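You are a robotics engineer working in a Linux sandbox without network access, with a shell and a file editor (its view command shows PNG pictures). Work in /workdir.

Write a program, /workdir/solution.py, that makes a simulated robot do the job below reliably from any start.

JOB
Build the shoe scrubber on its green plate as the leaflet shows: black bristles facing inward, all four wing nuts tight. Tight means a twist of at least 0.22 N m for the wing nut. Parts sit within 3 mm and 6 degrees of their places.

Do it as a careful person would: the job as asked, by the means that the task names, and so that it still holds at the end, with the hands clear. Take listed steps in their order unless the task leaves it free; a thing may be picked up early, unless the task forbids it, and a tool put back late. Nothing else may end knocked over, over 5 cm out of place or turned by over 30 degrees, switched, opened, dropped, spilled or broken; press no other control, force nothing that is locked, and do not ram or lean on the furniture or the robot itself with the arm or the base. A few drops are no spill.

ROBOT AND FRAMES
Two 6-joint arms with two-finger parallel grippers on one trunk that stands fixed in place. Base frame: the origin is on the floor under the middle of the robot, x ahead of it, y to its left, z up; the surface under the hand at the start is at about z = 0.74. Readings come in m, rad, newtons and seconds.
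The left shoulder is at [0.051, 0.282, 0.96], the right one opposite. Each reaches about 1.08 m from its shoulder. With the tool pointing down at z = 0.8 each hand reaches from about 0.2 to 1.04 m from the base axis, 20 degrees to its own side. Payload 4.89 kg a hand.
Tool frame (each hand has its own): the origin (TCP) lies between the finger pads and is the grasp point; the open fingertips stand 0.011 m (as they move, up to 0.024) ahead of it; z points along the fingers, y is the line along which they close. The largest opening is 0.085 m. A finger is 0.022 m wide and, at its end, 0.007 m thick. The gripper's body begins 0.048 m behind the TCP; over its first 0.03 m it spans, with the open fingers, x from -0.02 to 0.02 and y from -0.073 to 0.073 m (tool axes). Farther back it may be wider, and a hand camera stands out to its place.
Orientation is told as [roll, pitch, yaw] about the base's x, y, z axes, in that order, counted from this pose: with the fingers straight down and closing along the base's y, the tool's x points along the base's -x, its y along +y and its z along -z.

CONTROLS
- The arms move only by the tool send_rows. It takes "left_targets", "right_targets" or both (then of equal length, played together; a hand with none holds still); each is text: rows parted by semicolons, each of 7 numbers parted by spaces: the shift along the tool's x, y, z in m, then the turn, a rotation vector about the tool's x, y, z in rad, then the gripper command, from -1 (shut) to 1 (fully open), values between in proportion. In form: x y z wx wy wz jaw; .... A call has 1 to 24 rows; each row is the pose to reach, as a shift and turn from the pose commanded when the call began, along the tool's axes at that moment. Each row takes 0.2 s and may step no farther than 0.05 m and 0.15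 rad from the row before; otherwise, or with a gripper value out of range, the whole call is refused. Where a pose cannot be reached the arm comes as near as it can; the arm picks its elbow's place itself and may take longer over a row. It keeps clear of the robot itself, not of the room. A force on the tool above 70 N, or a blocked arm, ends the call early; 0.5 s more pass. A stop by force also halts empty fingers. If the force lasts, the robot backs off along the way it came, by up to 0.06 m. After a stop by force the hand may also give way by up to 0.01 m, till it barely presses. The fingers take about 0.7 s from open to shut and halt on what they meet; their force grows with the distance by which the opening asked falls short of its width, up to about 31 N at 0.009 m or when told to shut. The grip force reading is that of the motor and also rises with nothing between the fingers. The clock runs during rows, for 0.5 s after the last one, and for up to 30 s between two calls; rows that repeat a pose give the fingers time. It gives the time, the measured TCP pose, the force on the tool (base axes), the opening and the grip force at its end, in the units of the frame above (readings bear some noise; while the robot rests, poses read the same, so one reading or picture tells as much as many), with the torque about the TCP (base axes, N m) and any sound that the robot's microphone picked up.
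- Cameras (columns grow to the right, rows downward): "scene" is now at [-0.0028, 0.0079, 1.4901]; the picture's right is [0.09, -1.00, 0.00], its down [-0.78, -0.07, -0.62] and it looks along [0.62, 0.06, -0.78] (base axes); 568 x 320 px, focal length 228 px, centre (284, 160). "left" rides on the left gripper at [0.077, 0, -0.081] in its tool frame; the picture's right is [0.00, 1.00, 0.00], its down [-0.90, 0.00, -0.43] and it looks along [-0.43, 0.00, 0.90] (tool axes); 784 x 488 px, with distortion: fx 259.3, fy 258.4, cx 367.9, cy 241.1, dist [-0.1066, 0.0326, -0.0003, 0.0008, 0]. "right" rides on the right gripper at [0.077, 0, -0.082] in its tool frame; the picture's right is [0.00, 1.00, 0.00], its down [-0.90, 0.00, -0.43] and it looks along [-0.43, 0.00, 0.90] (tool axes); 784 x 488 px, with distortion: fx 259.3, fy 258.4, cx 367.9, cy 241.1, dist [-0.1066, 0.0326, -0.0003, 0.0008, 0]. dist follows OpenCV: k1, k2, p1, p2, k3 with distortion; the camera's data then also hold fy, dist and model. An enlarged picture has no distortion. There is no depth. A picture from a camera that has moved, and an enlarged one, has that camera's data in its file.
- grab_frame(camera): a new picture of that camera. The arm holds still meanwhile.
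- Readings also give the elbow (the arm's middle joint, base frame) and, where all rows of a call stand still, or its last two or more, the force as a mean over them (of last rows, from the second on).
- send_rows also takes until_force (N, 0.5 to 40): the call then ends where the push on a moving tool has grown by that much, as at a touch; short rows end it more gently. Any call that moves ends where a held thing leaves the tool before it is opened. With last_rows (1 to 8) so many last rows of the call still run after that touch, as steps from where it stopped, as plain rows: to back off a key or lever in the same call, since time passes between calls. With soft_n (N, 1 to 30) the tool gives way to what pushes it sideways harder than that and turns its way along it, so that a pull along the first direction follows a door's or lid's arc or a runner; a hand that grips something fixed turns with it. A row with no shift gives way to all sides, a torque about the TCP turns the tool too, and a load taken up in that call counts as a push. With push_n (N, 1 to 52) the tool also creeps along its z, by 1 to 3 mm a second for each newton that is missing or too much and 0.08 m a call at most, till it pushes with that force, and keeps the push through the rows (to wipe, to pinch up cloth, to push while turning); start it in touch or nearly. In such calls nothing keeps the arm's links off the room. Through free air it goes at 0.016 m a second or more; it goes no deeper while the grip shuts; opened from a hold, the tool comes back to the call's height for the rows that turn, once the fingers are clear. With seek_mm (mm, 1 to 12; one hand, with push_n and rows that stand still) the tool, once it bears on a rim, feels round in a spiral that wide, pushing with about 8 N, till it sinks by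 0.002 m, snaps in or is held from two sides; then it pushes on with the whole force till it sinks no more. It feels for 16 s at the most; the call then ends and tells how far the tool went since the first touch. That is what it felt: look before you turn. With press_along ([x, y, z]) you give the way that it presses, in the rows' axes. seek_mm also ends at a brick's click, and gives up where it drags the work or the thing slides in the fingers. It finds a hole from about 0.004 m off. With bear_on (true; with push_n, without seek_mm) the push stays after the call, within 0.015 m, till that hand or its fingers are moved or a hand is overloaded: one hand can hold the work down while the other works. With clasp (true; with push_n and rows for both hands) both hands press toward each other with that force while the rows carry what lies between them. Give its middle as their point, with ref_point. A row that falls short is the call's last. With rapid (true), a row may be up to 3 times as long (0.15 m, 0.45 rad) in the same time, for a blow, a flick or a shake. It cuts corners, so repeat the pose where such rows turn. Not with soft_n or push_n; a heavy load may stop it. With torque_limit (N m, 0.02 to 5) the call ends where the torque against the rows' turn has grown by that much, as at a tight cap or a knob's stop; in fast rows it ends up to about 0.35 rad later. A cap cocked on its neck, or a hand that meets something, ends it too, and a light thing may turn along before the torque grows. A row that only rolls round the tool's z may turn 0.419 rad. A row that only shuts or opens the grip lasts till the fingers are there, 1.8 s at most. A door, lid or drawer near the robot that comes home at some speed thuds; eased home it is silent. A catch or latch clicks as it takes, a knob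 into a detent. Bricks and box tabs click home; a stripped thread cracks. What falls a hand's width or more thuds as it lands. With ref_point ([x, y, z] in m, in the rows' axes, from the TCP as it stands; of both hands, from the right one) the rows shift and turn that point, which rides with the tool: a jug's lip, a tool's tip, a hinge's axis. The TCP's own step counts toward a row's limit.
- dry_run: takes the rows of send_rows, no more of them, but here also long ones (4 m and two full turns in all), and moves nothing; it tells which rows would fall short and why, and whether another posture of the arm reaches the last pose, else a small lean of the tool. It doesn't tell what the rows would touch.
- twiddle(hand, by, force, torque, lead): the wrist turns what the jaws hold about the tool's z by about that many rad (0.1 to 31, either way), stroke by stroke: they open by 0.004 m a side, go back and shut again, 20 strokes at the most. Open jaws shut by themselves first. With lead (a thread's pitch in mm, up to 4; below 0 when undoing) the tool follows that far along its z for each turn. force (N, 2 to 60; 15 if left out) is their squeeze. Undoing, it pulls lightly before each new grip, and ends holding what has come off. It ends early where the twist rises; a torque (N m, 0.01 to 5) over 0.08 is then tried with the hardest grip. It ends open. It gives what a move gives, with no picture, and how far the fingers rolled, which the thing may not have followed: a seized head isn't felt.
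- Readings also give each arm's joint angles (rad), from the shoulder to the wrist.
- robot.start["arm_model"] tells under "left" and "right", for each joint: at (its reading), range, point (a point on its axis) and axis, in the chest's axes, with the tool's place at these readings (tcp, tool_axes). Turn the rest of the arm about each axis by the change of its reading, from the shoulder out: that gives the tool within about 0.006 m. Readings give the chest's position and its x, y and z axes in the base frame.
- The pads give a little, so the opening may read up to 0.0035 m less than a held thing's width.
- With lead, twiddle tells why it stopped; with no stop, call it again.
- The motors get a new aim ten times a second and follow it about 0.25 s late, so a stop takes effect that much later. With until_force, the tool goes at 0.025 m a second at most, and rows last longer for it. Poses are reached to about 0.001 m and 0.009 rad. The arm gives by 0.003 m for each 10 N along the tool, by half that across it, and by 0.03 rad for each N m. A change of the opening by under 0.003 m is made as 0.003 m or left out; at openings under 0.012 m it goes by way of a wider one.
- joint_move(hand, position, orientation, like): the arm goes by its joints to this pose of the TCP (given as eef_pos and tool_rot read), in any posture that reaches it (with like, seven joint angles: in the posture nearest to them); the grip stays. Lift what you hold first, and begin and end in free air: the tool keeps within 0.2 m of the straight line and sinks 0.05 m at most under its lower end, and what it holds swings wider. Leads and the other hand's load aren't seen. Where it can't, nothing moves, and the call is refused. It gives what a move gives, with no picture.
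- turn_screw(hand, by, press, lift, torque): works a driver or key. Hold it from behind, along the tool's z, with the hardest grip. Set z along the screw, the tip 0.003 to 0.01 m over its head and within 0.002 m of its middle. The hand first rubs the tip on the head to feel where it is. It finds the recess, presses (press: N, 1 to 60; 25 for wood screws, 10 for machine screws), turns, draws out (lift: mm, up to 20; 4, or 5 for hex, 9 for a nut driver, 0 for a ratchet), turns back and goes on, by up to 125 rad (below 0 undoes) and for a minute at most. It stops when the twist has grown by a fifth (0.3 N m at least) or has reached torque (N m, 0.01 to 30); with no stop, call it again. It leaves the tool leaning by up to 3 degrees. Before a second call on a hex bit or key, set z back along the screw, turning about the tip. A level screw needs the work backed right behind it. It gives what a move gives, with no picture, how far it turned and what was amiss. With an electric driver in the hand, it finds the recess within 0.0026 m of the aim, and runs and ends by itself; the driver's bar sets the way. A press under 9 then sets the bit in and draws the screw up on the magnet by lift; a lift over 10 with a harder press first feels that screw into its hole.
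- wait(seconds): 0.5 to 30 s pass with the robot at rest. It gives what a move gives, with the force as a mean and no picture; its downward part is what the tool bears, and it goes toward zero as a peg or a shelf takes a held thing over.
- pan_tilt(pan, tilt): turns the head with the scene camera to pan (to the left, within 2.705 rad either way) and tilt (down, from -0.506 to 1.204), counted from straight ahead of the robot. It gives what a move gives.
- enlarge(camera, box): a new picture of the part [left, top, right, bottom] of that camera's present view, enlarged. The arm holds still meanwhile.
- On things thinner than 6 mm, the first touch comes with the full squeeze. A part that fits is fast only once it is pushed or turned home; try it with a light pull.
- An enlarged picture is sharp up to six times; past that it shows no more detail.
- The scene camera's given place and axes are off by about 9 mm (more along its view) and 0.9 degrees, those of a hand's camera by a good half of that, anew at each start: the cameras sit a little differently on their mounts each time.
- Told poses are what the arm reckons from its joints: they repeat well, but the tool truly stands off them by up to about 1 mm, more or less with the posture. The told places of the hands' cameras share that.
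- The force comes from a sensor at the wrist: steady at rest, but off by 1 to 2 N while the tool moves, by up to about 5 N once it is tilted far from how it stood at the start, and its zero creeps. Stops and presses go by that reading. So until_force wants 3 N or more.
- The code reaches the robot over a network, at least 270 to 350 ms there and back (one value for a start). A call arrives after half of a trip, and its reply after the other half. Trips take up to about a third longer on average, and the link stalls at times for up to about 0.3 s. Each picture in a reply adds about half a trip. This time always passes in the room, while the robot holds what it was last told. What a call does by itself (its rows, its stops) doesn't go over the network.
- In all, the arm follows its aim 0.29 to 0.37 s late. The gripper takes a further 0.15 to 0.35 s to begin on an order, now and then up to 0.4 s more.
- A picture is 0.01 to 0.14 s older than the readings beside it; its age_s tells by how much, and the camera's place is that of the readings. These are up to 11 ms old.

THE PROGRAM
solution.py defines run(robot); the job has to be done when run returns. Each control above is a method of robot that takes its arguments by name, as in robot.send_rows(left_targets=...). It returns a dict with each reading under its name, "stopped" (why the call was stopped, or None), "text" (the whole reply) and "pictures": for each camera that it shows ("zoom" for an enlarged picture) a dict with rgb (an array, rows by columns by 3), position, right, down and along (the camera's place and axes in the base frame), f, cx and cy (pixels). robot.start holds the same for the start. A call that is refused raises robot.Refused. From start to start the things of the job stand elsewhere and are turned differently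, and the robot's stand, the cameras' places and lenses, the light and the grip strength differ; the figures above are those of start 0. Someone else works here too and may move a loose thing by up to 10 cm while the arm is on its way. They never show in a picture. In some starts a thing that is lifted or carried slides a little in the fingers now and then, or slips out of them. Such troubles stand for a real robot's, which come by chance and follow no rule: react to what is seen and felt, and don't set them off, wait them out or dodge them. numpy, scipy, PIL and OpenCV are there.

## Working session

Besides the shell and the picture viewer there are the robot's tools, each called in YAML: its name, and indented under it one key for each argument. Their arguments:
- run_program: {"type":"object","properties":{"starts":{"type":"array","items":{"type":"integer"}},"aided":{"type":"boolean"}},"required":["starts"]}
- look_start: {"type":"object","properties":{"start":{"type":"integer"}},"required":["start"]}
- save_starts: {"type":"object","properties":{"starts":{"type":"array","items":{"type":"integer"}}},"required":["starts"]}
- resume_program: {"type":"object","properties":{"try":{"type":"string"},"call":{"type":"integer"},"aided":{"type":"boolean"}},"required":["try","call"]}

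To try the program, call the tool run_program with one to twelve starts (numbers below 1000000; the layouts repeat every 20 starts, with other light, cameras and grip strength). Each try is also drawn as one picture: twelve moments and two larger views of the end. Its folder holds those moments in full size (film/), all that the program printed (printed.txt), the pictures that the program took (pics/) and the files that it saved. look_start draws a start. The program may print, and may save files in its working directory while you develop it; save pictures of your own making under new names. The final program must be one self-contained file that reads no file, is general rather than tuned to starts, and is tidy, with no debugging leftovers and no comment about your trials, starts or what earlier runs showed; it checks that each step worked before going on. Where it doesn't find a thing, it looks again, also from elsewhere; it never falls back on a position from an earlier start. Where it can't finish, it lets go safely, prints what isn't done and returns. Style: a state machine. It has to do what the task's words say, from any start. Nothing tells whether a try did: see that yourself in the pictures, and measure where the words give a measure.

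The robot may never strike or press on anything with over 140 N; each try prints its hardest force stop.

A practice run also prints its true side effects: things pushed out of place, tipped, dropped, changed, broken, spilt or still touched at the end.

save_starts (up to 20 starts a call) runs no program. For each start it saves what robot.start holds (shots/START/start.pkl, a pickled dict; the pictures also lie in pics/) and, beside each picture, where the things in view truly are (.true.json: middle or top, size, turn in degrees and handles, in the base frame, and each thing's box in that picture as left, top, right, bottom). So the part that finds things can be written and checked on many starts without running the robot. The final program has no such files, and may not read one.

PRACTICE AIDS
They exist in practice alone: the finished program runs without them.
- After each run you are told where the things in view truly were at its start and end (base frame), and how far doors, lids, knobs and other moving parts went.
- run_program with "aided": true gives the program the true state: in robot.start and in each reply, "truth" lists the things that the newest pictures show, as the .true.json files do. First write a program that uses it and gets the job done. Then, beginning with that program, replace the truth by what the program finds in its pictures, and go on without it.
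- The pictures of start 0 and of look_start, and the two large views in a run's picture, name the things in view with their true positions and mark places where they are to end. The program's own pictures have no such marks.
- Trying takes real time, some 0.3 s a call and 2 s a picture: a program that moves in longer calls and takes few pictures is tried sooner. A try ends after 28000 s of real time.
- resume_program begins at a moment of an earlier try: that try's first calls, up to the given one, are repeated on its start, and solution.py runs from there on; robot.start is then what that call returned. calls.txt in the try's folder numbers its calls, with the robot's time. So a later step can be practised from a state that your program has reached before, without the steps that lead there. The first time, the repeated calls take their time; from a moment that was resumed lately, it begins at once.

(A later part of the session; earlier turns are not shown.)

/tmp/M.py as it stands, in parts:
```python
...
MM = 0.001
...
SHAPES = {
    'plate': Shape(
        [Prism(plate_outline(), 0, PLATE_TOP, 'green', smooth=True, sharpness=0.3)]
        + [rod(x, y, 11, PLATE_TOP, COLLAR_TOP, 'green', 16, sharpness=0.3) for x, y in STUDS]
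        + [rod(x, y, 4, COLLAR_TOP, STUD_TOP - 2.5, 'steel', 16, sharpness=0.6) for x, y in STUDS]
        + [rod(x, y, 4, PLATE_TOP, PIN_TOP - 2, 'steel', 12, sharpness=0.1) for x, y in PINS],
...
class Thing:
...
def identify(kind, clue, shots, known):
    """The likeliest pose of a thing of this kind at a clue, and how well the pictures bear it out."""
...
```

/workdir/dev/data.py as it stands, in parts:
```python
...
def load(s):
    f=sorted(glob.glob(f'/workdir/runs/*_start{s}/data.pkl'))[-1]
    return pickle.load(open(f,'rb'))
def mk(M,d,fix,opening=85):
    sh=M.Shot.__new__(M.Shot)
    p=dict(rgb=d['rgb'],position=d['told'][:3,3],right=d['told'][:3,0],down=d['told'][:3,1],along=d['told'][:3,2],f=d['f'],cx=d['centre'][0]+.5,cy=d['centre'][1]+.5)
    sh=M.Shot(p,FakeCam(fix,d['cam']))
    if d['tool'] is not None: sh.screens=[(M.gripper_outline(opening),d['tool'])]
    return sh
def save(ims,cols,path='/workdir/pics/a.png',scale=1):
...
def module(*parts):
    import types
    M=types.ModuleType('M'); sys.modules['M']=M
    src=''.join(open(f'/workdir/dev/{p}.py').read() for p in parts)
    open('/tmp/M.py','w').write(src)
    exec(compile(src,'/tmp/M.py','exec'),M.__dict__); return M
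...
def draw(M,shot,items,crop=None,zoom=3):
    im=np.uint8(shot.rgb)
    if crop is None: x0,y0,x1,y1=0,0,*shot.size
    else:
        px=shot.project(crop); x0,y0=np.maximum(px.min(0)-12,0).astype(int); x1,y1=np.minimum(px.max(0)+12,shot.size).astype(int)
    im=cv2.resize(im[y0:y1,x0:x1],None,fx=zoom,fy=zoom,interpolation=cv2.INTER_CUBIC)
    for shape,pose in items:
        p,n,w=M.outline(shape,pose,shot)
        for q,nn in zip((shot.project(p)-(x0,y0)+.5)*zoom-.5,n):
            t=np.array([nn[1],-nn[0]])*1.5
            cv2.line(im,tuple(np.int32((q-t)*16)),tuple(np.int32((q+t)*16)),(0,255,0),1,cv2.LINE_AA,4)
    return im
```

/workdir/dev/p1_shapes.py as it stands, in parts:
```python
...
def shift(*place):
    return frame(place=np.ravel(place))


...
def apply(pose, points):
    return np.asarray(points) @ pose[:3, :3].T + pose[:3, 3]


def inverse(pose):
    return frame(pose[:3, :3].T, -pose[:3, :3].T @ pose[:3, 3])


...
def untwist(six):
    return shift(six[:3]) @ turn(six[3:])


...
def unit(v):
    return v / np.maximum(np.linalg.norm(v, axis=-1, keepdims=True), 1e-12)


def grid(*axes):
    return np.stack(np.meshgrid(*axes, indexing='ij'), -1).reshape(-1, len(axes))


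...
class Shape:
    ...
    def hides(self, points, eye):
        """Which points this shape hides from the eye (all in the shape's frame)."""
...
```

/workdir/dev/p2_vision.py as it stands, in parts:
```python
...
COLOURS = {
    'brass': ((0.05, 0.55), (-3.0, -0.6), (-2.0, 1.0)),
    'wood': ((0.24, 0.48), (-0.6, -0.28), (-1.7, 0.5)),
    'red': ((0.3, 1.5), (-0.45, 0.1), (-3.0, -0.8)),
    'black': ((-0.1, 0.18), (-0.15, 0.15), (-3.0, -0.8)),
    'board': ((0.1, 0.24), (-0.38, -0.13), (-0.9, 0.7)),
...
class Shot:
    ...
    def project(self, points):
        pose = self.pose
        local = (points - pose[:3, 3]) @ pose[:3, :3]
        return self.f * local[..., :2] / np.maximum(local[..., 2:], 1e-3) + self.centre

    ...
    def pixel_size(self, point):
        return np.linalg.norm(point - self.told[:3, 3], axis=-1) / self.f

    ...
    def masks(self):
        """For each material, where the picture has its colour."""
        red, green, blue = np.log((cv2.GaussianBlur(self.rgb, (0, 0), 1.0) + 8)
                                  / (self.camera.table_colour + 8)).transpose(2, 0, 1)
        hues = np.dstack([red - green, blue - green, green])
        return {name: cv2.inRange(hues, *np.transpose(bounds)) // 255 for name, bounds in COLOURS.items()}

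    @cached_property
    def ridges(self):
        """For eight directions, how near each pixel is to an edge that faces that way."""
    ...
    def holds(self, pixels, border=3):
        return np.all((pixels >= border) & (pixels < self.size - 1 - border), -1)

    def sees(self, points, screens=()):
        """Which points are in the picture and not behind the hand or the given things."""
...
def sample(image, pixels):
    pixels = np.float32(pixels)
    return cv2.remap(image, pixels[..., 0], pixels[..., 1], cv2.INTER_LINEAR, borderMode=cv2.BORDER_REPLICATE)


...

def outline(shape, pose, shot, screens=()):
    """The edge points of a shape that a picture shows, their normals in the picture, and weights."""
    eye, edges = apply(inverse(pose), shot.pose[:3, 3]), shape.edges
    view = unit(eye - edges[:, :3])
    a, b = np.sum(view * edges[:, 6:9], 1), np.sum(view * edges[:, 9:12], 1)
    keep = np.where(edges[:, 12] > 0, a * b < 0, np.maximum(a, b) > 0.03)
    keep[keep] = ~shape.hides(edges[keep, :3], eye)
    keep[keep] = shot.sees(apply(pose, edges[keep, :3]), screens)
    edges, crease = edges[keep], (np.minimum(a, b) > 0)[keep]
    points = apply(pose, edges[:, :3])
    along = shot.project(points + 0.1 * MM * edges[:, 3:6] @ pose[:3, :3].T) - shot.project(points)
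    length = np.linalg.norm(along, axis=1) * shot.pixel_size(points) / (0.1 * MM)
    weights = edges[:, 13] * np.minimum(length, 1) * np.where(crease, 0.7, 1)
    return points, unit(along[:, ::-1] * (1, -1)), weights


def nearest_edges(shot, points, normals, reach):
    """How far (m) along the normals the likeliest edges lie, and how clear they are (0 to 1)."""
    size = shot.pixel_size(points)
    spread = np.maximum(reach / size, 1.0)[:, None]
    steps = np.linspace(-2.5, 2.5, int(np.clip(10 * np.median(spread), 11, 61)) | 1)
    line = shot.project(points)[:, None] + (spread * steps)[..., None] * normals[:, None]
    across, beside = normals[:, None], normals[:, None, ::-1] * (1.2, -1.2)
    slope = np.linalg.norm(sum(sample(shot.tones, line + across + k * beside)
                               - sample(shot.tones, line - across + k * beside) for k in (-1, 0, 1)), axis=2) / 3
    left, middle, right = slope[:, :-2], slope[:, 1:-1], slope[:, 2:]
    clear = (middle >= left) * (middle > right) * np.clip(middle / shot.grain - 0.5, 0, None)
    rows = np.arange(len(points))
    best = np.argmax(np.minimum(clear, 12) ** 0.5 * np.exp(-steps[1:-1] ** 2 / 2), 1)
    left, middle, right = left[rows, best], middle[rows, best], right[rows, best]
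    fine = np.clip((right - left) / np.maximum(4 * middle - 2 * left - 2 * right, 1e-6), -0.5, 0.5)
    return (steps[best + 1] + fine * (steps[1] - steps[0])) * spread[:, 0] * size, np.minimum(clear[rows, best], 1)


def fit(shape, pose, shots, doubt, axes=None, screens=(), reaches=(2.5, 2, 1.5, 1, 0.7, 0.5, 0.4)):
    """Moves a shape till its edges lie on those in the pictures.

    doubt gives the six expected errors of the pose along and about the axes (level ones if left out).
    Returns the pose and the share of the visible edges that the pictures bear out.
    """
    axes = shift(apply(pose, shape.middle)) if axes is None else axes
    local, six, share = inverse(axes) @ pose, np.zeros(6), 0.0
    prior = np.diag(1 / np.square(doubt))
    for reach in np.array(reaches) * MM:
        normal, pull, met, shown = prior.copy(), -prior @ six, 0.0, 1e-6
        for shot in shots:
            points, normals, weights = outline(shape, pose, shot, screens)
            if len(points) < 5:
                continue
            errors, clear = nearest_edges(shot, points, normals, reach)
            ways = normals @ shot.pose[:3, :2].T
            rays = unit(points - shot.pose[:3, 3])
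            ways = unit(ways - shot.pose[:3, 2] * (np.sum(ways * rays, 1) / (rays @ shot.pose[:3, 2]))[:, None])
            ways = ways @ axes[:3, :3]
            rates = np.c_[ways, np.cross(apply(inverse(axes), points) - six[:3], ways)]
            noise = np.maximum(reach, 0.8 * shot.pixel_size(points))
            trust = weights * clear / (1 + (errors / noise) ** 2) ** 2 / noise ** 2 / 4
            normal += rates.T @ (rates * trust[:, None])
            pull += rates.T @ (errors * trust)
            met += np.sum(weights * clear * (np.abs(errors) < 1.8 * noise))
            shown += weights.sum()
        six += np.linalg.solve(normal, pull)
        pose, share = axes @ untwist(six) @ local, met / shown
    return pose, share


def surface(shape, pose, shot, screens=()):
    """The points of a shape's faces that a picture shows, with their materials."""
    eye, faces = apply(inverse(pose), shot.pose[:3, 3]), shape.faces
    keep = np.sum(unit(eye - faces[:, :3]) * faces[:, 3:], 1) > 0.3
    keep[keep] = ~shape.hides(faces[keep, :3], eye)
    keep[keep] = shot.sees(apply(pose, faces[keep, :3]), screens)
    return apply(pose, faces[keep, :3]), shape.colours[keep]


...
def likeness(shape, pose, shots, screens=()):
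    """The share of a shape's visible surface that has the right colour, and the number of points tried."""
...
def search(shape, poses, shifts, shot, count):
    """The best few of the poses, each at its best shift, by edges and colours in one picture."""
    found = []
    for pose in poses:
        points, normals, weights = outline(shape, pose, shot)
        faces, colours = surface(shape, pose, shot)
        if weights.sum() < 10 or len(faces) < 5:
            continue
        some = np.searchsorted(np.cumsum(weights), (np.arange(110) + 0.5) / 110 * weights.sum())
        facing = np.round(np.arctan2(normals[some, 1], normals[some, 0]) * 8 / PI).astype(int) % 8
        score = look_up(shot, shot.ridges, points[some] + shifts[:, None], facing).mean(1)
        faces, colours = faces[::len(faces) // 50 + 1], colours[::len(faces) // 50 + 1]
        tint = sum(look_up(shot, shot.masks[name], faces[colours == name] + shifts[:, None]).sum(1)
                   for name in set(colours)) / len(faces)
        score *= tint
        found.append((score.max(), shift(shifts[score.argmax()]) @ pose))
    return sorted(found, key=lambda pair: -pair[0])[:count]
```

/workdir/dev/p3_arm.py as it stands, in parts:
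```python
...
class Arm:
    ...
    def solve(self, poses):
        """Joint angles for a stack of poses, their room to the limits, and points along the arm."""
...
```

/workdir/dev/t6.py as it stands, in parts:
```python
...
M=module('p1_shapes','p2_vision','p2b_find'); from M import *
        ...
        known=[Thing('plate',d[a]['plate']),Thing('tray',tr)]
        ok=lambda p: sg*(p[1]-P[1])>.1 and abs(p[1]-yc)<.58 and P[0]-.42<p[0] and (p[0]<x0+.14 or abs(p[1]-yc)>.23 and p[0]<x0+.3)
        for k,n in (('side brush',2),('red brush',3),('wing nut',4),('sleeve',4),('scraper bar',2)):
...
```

```bash
cd /workdir/dev && python3 t6.py 2 | cut -c1-200 | awk '!/scraper bar \[/ || /MISS/ || $NF>0.5'
```

```text
    red brush [0.772 0.234 0.769] [0.141 0.031] 0.75
    red brush [0.77  0.295 0.769] [0.138 0.036] 0.76
    red brush [0.772 0.359 0.769] [0.137 0.029] 0.83
    sleeve [0.333 0.252 0.755] [0.074 0.004] 0
    sleeve [0.607 0.334 0.764] [0.041 0.016] 0.44
    sleeve [0.573 0.398 0.755] [0.036 0.016] 0.51
    sleeve [0.56  0.273 0.755] [0.034 0.017] 0.55
    sleeve [0.569 0.408 0.755] [0.033 0.017] 0.46
    sleeve [0.58  0.4   0.755] [0.032 0.01 ] 0.51
    sleeve [0.579 0.414 0.755] [0.031 0.01 ] 0.53
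    sleeve [0.484 0.243 0.755] [0.03  0.017] 0.58
    sleeve [0.601 0.333 0.755] [0.02  0.016] 0.48
    sleeve [0.568 0.272 0.755] [0.02  0.009] 0.62
    sleeve [0.566 0.279 0.755] [0.018 0.009] 0.62
    scraper bar [0.795 0.432 0.752] [0.135 0.   ] 0.88
    scraper bar [0.846 0.463 0.752] [0.097 0.   ] 0.89
    scraper bar [0.755 0.429 0.752] [0.063 0.   ] 0.88
    side brush [ 0.844 -0.238  0.764] [0.134 0.021] 0.83
    side brush [ 0.77  -0.142  0.764] [0.129 0.028] 0.88
    wing nut [ 0.621 -0.239  0.76 ] [0.038 0.018] 0.56
    wing nut [ 0.554 -0.315  0.751] [0.036 0.017] 0.66
    wing nut [ 0.555 -0.128  0.751] [0.036 0.017] 0.63
    wing nut [ 0.631 -0.312  0.76 ] [0.03  0.013] 0.7
    wing nut [ 0.625 -0.31   0.772] [0.028 0.012] 0.71
    wing nut [ 0.616 -0.244  0.76 ] [0.019 0.004] 0.58
    scraper bar [ 0.791 -0.09   0.752] [0.17 0.  ] 0.55
    scraper bar [ 0.813 -0.316  0.752] [0.144 0.   ] 0.83
    scraper bar [ 0.336 -0.153  0.752] [0.061 0.   ] 0.85
    scraper bar [ 0.829 -0.354  0.752] [0.05 0.  ] 0.84
2 12s re1/0.75/t+3 re2/0.76/t+2 re2/0.83/t+1 sc2/0.89/t+1 si2/0.88/t+1 sc1/0.84/t+1 si2/0.83/t+1 sl2/0.58/t+0 sl3/0.62/t+1 MISS sleeve [0.571, 0.409, 0.749] t90 MISS sleeve [0.605, 0.335, 0.764] t0 wi
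```

View /workdir/pics/a.png

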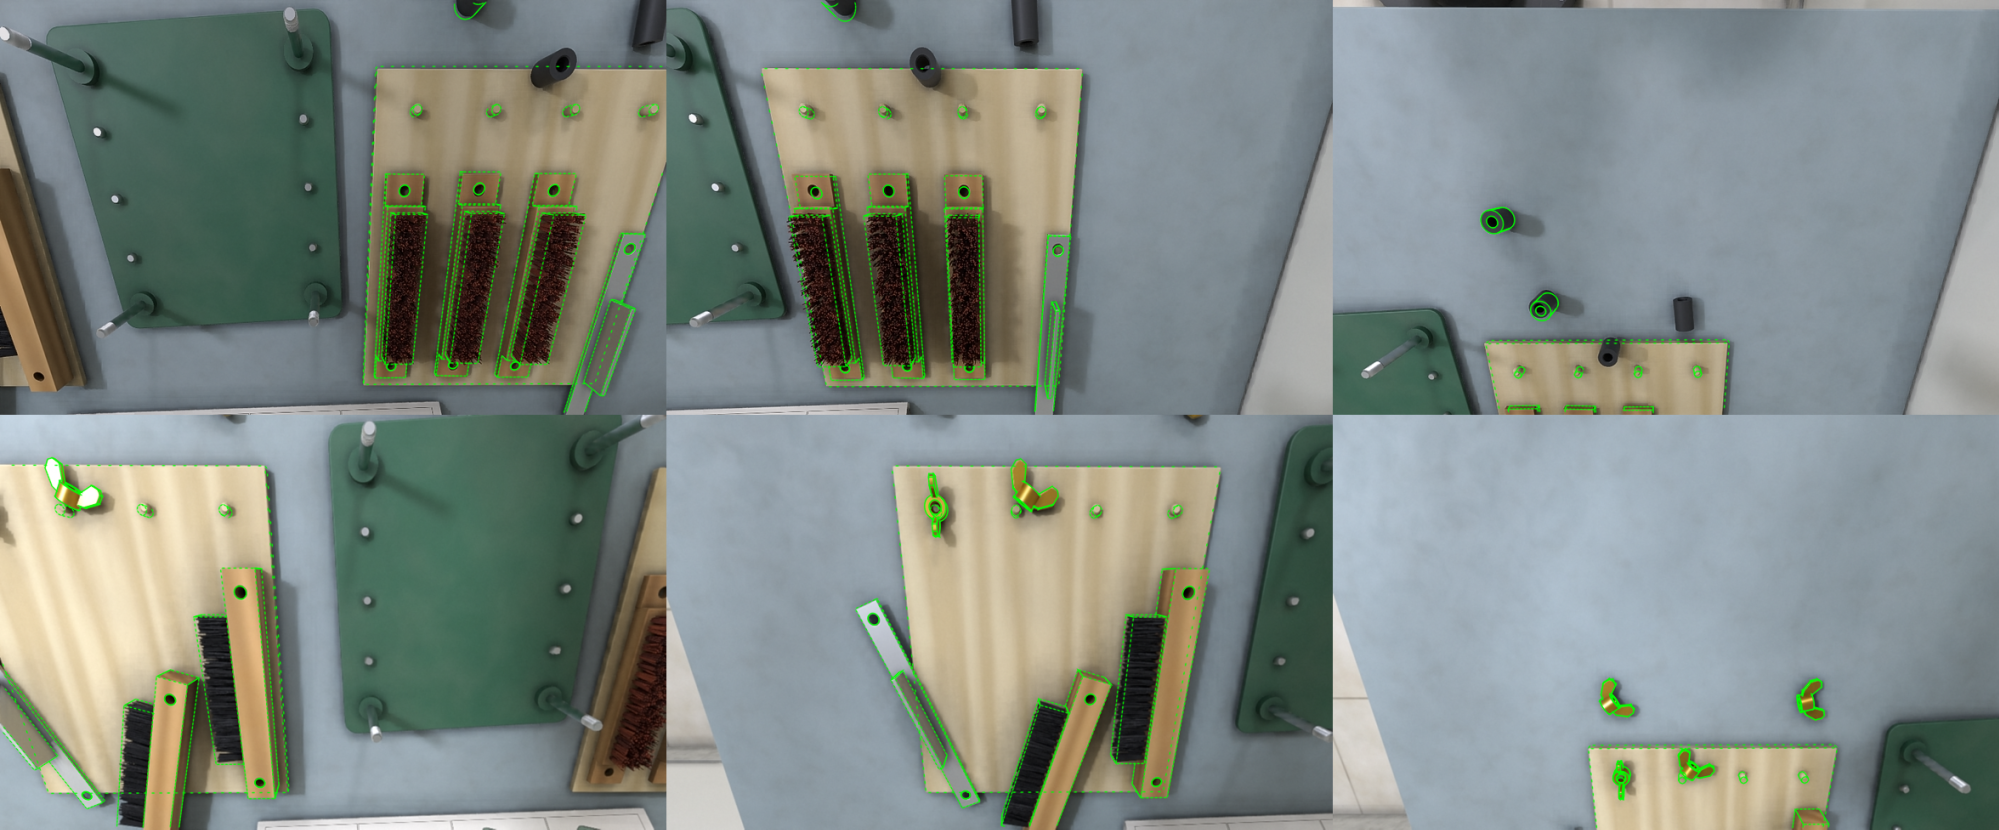

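```bash
cd /workdir/dev && python3 - <<'EOF'
s=open('p2_vision.py').read()
s=s.replace("'black': ((-0.1, 0.18), (-0.15, 0.15), (-3.0, -0.8)),","'black': ((-0.1, 0.18), (-0.15, 0.15), (-3.5, -0.6)),")
s=s.replace("'red': ((0.3, 1.5), (-0.45, 0.1), (-3.0, -0.8)),","'red': ((0.3, 1.5), (-0.45, 0.1), (-3.5, -0.7)),")
s=s.replace('''        hues = np.dstack([red - green, blue - green, green])
''','''        hues = np.dstack([red - green, blue - green, green])
        table = cv2.inRange(hues, *np.transpose(COLOURS['table'])) > 0
        if table.mean() > 0.05:
            hues[..., 2] -= np.percentile(green[table], 70)
''')
a=s.index("def outline("); b=s.index("def nearest_edges(")
s=s[:a]+'''def outline(shape, pose, shot, screens=()):
    """The edge points of a shape that a picture shows, their normals in it, weights, and which run lengthwise."""
    eye, edges = apply(inverse(pose), shot.pose[:3, 3]), shape.edges
    view = unit(eye - edges[:, :3])
    a, b = np.sum(view * edges[:, 6:9], 1), np.sum(view * edges[:, 9:12], 1)
    keep = np.where(edges[:, 12] > 0, a * b < 0, np.maximum(a, b) > 0.03)
    keep[keep] = shot.sees(apply(pose, edges[keep, :3]), screens)
    keep[keep] = ~shape.hides(edges[keep, :3], eye)
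    edges, crease = edges[keep], (np.minimum(a, b) > 0)[keep]
    points = apply(pose, edges[:, :3])
    along = shot.project(points + 0.1 * MM * edges[:, 3:6] @ pose[:3, :3].T) - shot.project(points)
    length = np.linalg.norm(along, axis=1) * shot.pixel_size(points) / (0.1 * MM)
    weights = edges[:, 13] * np.minimum(length, 1) * np.where(crease, 0.6, 1)
    return points, unit(along[:, ::-1] * (1, -1)), weights, np.abs(edges[:, 3]) > 0.99


'''+s[b:]
a=s.index("def fit("); b=s.index("def surface(")
s=s[:a]+'''def fit(shape, pose, shots, doubt, axes=None, screens=(), reaches=(2.5, 2, 1.5, 1, 0.7, 0.5, 0.4)):
    """Moves a shape till its edges lie on those in the pictures, which may disagree a little.

    doubt gives the six expected errors of the pose along and about the axes (level ones if left out).
    Returns the pose and the share of the visible edges that the pictures bear out.
    """
    axes = shift(apply(pose, shape.middle)) if axes is None else axes
    local, back, share = inverse(axes) @ pose, inverse(axes), 0.0
    slack = [0.002 * np.linalg.norm(axes[:3, 3] - shot.told[:3, 3]) * (len(shots) > 1) + 1e-6 for shot in shots]
    prior = np.diag(1 / np.square(np.r_[doubt, np.repeat(slack, 3)]))
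    state = np.zeros(len(prior))
    for reach in np.array(reaches) * MM:
        normal, pull, met, shown = prior.copy(), -prior @ state, np.zeros(2), np.zeros(2)
        for k, shot in enumerate(shots):
            own = np.r_[0:6, 6 + 3 * k:9 + 3 * k]
            points, normals, weights, lengthwise = outline(shape, shift(state[own[6:]]) @ pose, shot, screens)
            if len(points) < 5:
                continue
            errors, clear = nearest_edges(shot, points, normals, reach)
            ways, rays, along = normals @ shot.pose[:3, :2].T, points - shot.pose[:3, 3], shot.pose[:3, 2]
            ways = unit(ways - np.outer(np.sum(ways * rays, 1) / (rays @ along), along))
            turned = ways @ axes[:3, :3]
            rates = np.c_[turned, np.cross(apply(back, points) - state[:3], turned), ways]
            noise = np.maximum(reach, 0.8 * shot.pixel_size(points))
            trust = weights * clear / (1 + (errors / noise) ** 2) ** 2 / noise ** 2 / 4
            normal[np.ix_(own, own)] += rates.T @ (rates * trust[:, None])
            pull[own] += rates.T @ (errors * trust)
            met += np.bincount(lengthwise, weights * clear * (np.abs(errors) < 1.8 * noise), 2)
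            shown += np.bincount(lengthwise, weights, 2)
        state += np.linalg.solve(normal, pull)
        pose = axes @ untwist(state[:6]) @ local
        share = min(met.sum() / (shown.sum() + 1), met[0] / (shown[0] + 1) + 0.1)
    return pose, share


'''+s[b:]
s=s.replace("points, normals, weights = outline(shape, pose, shot)","points, normals, weights, _ = outline(shape, pose, shot)")
open('p2_vision.py','w').write(s)
s=open('data.py').read().replace("p,n,w=M.outline","p,n,w,_=M.outline"); open('data.py','w').write(s)
s=open('t6.py').read().replace("and P[0]-.42<p[0]","and x0-.44<p[0]"); open('t6.py','w').write(s)
EOF
(python3 t6.py 0 1 2 3 4 5 > /tmp/a.txt & python3 t6.py 6 7 9 10 12 > /tmp/b.txt; wait; cat /tmp/a.txt /tmp/b.txt)
```

```text
0 10s re0/0.77/t+3 re2/0.90/t+3 re1/0.88/t+1 sc3/0.78/t-8 si2/0.93/t+1 sc2/0.79/t+1 si1/0.89/t+180 sl1/0.93/t+1 sl1/0.96/t+0 sl1/0.96/t+0 sl1/0.72/t+0 wi7/0.57/t+4 wi1/0.84/t-1 wi1/0.58/t+2 wi2/0.93/t-1 ['FALSE scraper bar [ 0.48  -0.072  0.754] 0.59']
1 17s re1/0.85/t+3 re3/0.83/t+4 re1/0.86/t+1 sc1/0.91/t+0 si2/0.91/t+0 sc2/0.96/t-1 si2/0.90/t+179 sl1/0.69/t+1 sl2/0.93/t+1 sl1/0.92/t+1 sl2/0.95/t+1 MISS wing nut [0.49, -0.205, 0.748] t95 wi3/0.67/t+1 MISS wing nut [0.518, -0.425, 0.748] t90 wi2/0.77/t-2 []
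2 20s re1/0.82/t+3 re2/0.85/t+2 re1/0.91/t+0 sc2/0.90/t+1 si2/0.87/t+1 sc1/0.82/t+1 si3/0.83/t+1 sl2/0.63/t+0 sl2/0.90/t+1 sl2/0.71/t-0 sl1/0.86/t+0 wi2/0.63/t-1 wi2/0.63/t+2 wi1/0.69/t-1 wi2/0.70/t+0 []
3 13s re0/0.76/t+2 re1/0.65/t+0 re0/0.85/t+0 sc1/0.82/t+0 si2/0.91/t+0 sc4/0.96/t-1 si2/0.92/t+0 sl1/0.92/t+1 sl1/0.70/t+2 sl1/0.92/t+1 sl1/0.77/t+1 wi2/0.67/t-1 wi2/0.87/t-1 MISS wing nut [0.493, -0.255, 0.748] t90 wi1/0.72/t+1 ['FALSE scraper bar [ 0.767 -0.383  0.751] 0.76']
4 15s re2/0.75/t+1 re1/0.80/t+3 re2/0.88/t+1 sc2/0.82/t+0 si2/0.89/t+0 sc2/0.78/t-1 MISS side brush [0.915, -0.15, 0.764] t0 sl2/0.96/t+0 sl2/0.85/t+0 sl2/0.95/t+0 sl2/0.97/t+1 wi2/0.80/t+1 wi3/0.77/t+2 wi3/0.69/t+0 wi3/0.72/t+2 ['FALSE sleeve [ 0.879 -0.168  0.76 ] 0.73']
5 24s re1/0.89/t+2 re2/0.87/t+3 re1/0.90/t+1 sc0/0.87/t+0 si2/0.88/t+0 sc2/0.89/t+0 si2/0.90/t+179 sl2/0.86/t-1 sl1/0.78/t+0 sl1/0.85/t-0 sl1/0.63/t+0 wi2/0.72/t+2 wi2/0.74/t-0 wi2/0.70/t+2 wi2/0.62/t+1 ['FALSE scraper bar [0.581 0.232 0.754] 0.74']
6 12s re1/0.81/t+1 re1/0.83/t+3 re2/0.84/t+1 sc2/0.89/t+0 si2/0.90/t+0 sc2/0.84/t+1 si2/0.92/t+0 sl1/0.96/t-2 sl1/0.94/t+1 sl1/0.89/t+0 sl1/0.90/t+1 wi2/0.84/t-2 wi2/0.69/t-2 wi1/0.59/t-4 wi2/0.70/t-3 []
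7 17s re2/0.83/t+2 re1/0.83/t+2 re1/0.84/t+1 sc1/0.83/t+0 si2/0.88/t+0 sc2/0.93/t+0 si1/0.92/t+0 sl2/0.72/t+1 sl2/0.74/t+1 sl1/0.96/t+0 sl1/0.91/t+0 wi1/0.81/t-1 wi1/0.75/t+1 wi1/0.80/t+2 wi1/0.86/t+0 []
9 13s re2/0.84/t+3 re2/0.84/t+2 re2/0.85/t+1 sc2/0.92/t+0 si1/0.87/t+0 sc2/0.93/t+1 si1/0.89/t+0 sl2/0.62/t+0 sl2/0.89/t+0 sl2/0.94/t+0 sl1/0.92/t+1 wi2/0.74/t-1 wi2/0.87/t+0 wi1/0.68/t-3 wi1/0.74/t-1 []
10 13s re2/0.83/t+2 re2/0.88/t+2 re1/0.85/t+1 sc2/0.71/t-6 si1/0.85/t+0 sc2/0.77/t+1 si2/0.87/t+0 sl2/0.92/t+1 sl11/0.79/t+4 sl1/0.87/t+0 sl2/0.83/t-1 wi2/0.62/t+1 wi1/0.64/t-0 MISS wing nut [0.586, -0.387, 0.748] t90 wi2/0.77/t-2 ['FALSE scraper bar [0.534 0.302 0.756] 0.57']
12 11s re1/0.81/t+2 re1/0.82/t+3 re1/0.89/t+0 sc1/0.86/t+0 si2/0.92/t+0 sc2/0.77/t+0 si2/0.88/t+0 sl1/0.93/t+0 sl1/0.65/t+0 sl1/0.74/t+1 sl1/0.91/t+1 wi1/0.80/t-0 wi2/0.71/t+2 wi2/0.83/t-3 wi1/0.63/t-3 []
```

```bash
cd /workdir/dev && cat > t7.py <<'EOF'
from data import *
M=module('p1_shapes','p2_vision','p2b_find'); from M import *
def shots(s,a):
    d=load(s); sg=1 if a=='left' else -1; P=d[a]['plate'][:3,3]
    S=[mk(M,x,d[a]['fix']) for x in d[a]['survey']]
    tp=P+grid(np.arange(-.33,-.16,.01),np.arange(-.1,.4,.01)*sg,[0]); px=S[0].project(tp)
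    tab=np.median(sample(S[0].rgb,px[S[0].holds(px)][None])[0],0)
    for sh in S: sh.camera.table_colour=tab
    return S
if __name__=='__main__':
    ims=[]
    for s,a,k,c in ((1,'right','wing nut',(0.49,-0.205,.748)),(1,'right','wing nut',(0.518,-0.425,.748)),(3,'right','wing nut',(0.493,-0.255,.748)),(0,'right','wing nut',(0.495,-0.203,.748)),(10,'left','sleeve',(0.575,0.41,.764)),(9,'left','sleeve',(0.631,0.274,.764))):
        S=shots(s,a); c=np.array(c)
        p,q=identify(k,(c,0,(.03,.02)),S,[Thing('tray',shift(c[0],c[1],.74))] if k=='sleeve' else [])
        print(k,q,likeness(SHAPES[k],p,S),[round(fit(SHAPES[k],p,[x],[.002]*3+[.05]*3)[1],2) for x in S])
        row=[]
        for sh in [x for x in S if x.sees(c[None])[0]][-2:]:
            cr=c+grid([-.018,.018],[-.018,.018],[0])
            row+=[cv2.resize(draw(M,sh,[(SHAPES[k],p)],cr,6),(330,330))]
        ims+=(row*2)[:2]
    save(ims,6)
EOF
python3 t7.py
```

```text
wing nut 0.47256729304914313 (np.float64(0.6474820143884892), 417) [np.float64(0.8), np.float64(0.57), np.float64(0.69), np.float64(0.92)]Traceback (most recent call last):
  File "/workdir/dev/t7.py", line 15, in <module>
    print(k,q,likeness(SHAPES[k],p,S),[round(fit(SHAPES[k],p,[x],[.002]*3+[.05]*3)[1],2) for x in S])
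              ~~~~~~~~^^^^^^^^^^^^^^^
  File "/tmp/M.py", line 547, in likeness
    points, colours = surface(shape, pose, shot, screens)
                      ~~~~~~~^^^^^^^^^^^^^^^^^^^^^^^^^^^^
  File "/tmp/M.py", line 529, in surface
    eye, faces = apply(inverse(pose), shot.pose[:3, 3]), shape.faces
                       ~~~~~~~^^^^^^
  File "/tmp/M.py", line 39, in inverse
    return frame(pose[:3, :3].T, -pose[:3, :3].T @ pose[:3, 3])
                 ~~~~^^^^^^^^
TypeError: 'NoneType' object is not subscriptable
```

View /workdir/pics/a.png

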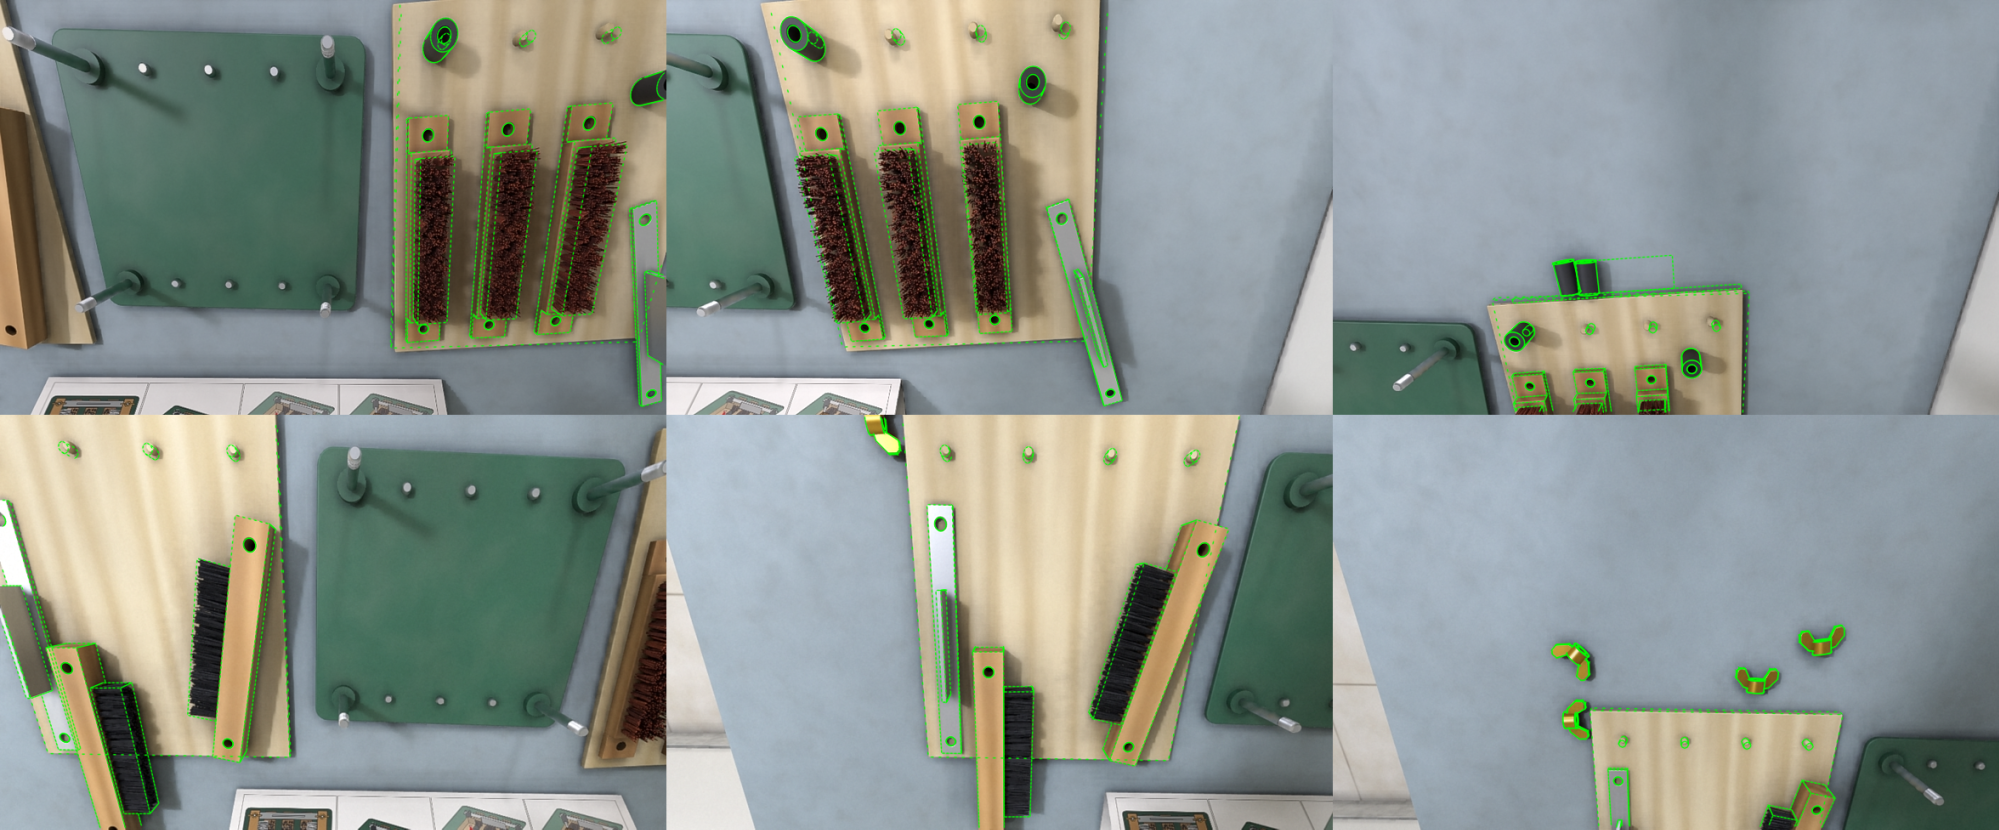

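```bash
cd /workdir/dev && python3 - <<'EOF'
s=open('t7.py').read()
s=s.replace("        print(k,q","        if p is None: p=shift(c)\n        print(k,q")
s=s.replace("row+=[cv2.resize(draw(M,sh,[(SHAPES[k],p)],cr,6),(330,330))]","row+=[cv2.resize(draw(M,sh,[(SHAPES[k],p)]*(q>0),cr,6),(330,330))]")
s=s.replace("print(k,q,likeness(SHAPES[k],p,S),[round(fit(SHAPES[k],p,[x],[.002]*3+[.05]*3)[1],2) for x in S])","print(k,'%.2f %.2f'%(q,likeness(SHAPES[k],p,S)[0]))")
open('t7.py','w').write(s)
EOF
python3 t7.py
```

```text
wing nut 0.47 0.65Traceback (most recent call last):
  File "/workdir/dev/t7.py", line 20, in <module>
    row+=[cv2.resize(draw(M,sh,[(SHAPES[k],p)]*(q>0),cr,6),(330,330))]
                               ~~~~~~~~~~~~~~~^^~~~~
TypeError: can't multiply sequence by non-int of type 'numpy.bool'
```

View /workdir/pics/a.png

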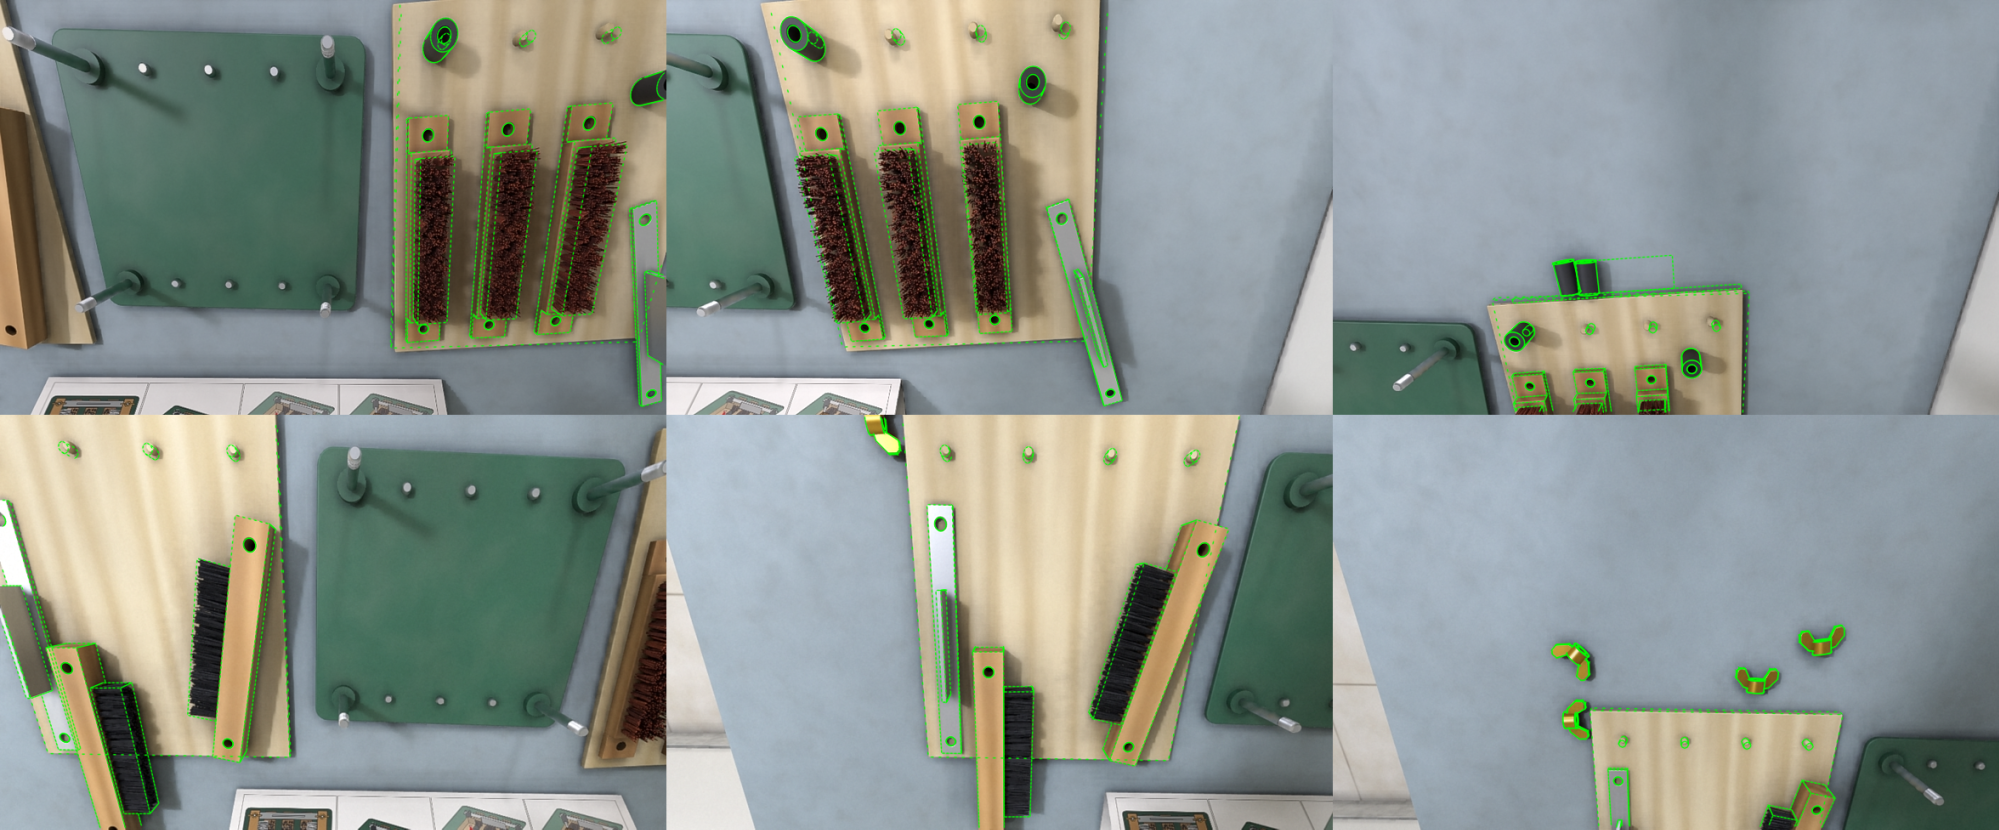

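```bash
cd /workdir/dev && sed -i 's/\]\*(q>0)/]*int(q>0)/' t7.py && python3 t7.py
```

```text
wing nut 0.47 0.65
wing nut 0.00 0.46
wing nut 0.54 0.66
wing nut 0.54 0.75
sleeve 0.77 0.72
sleeve 0.62 0.66
```

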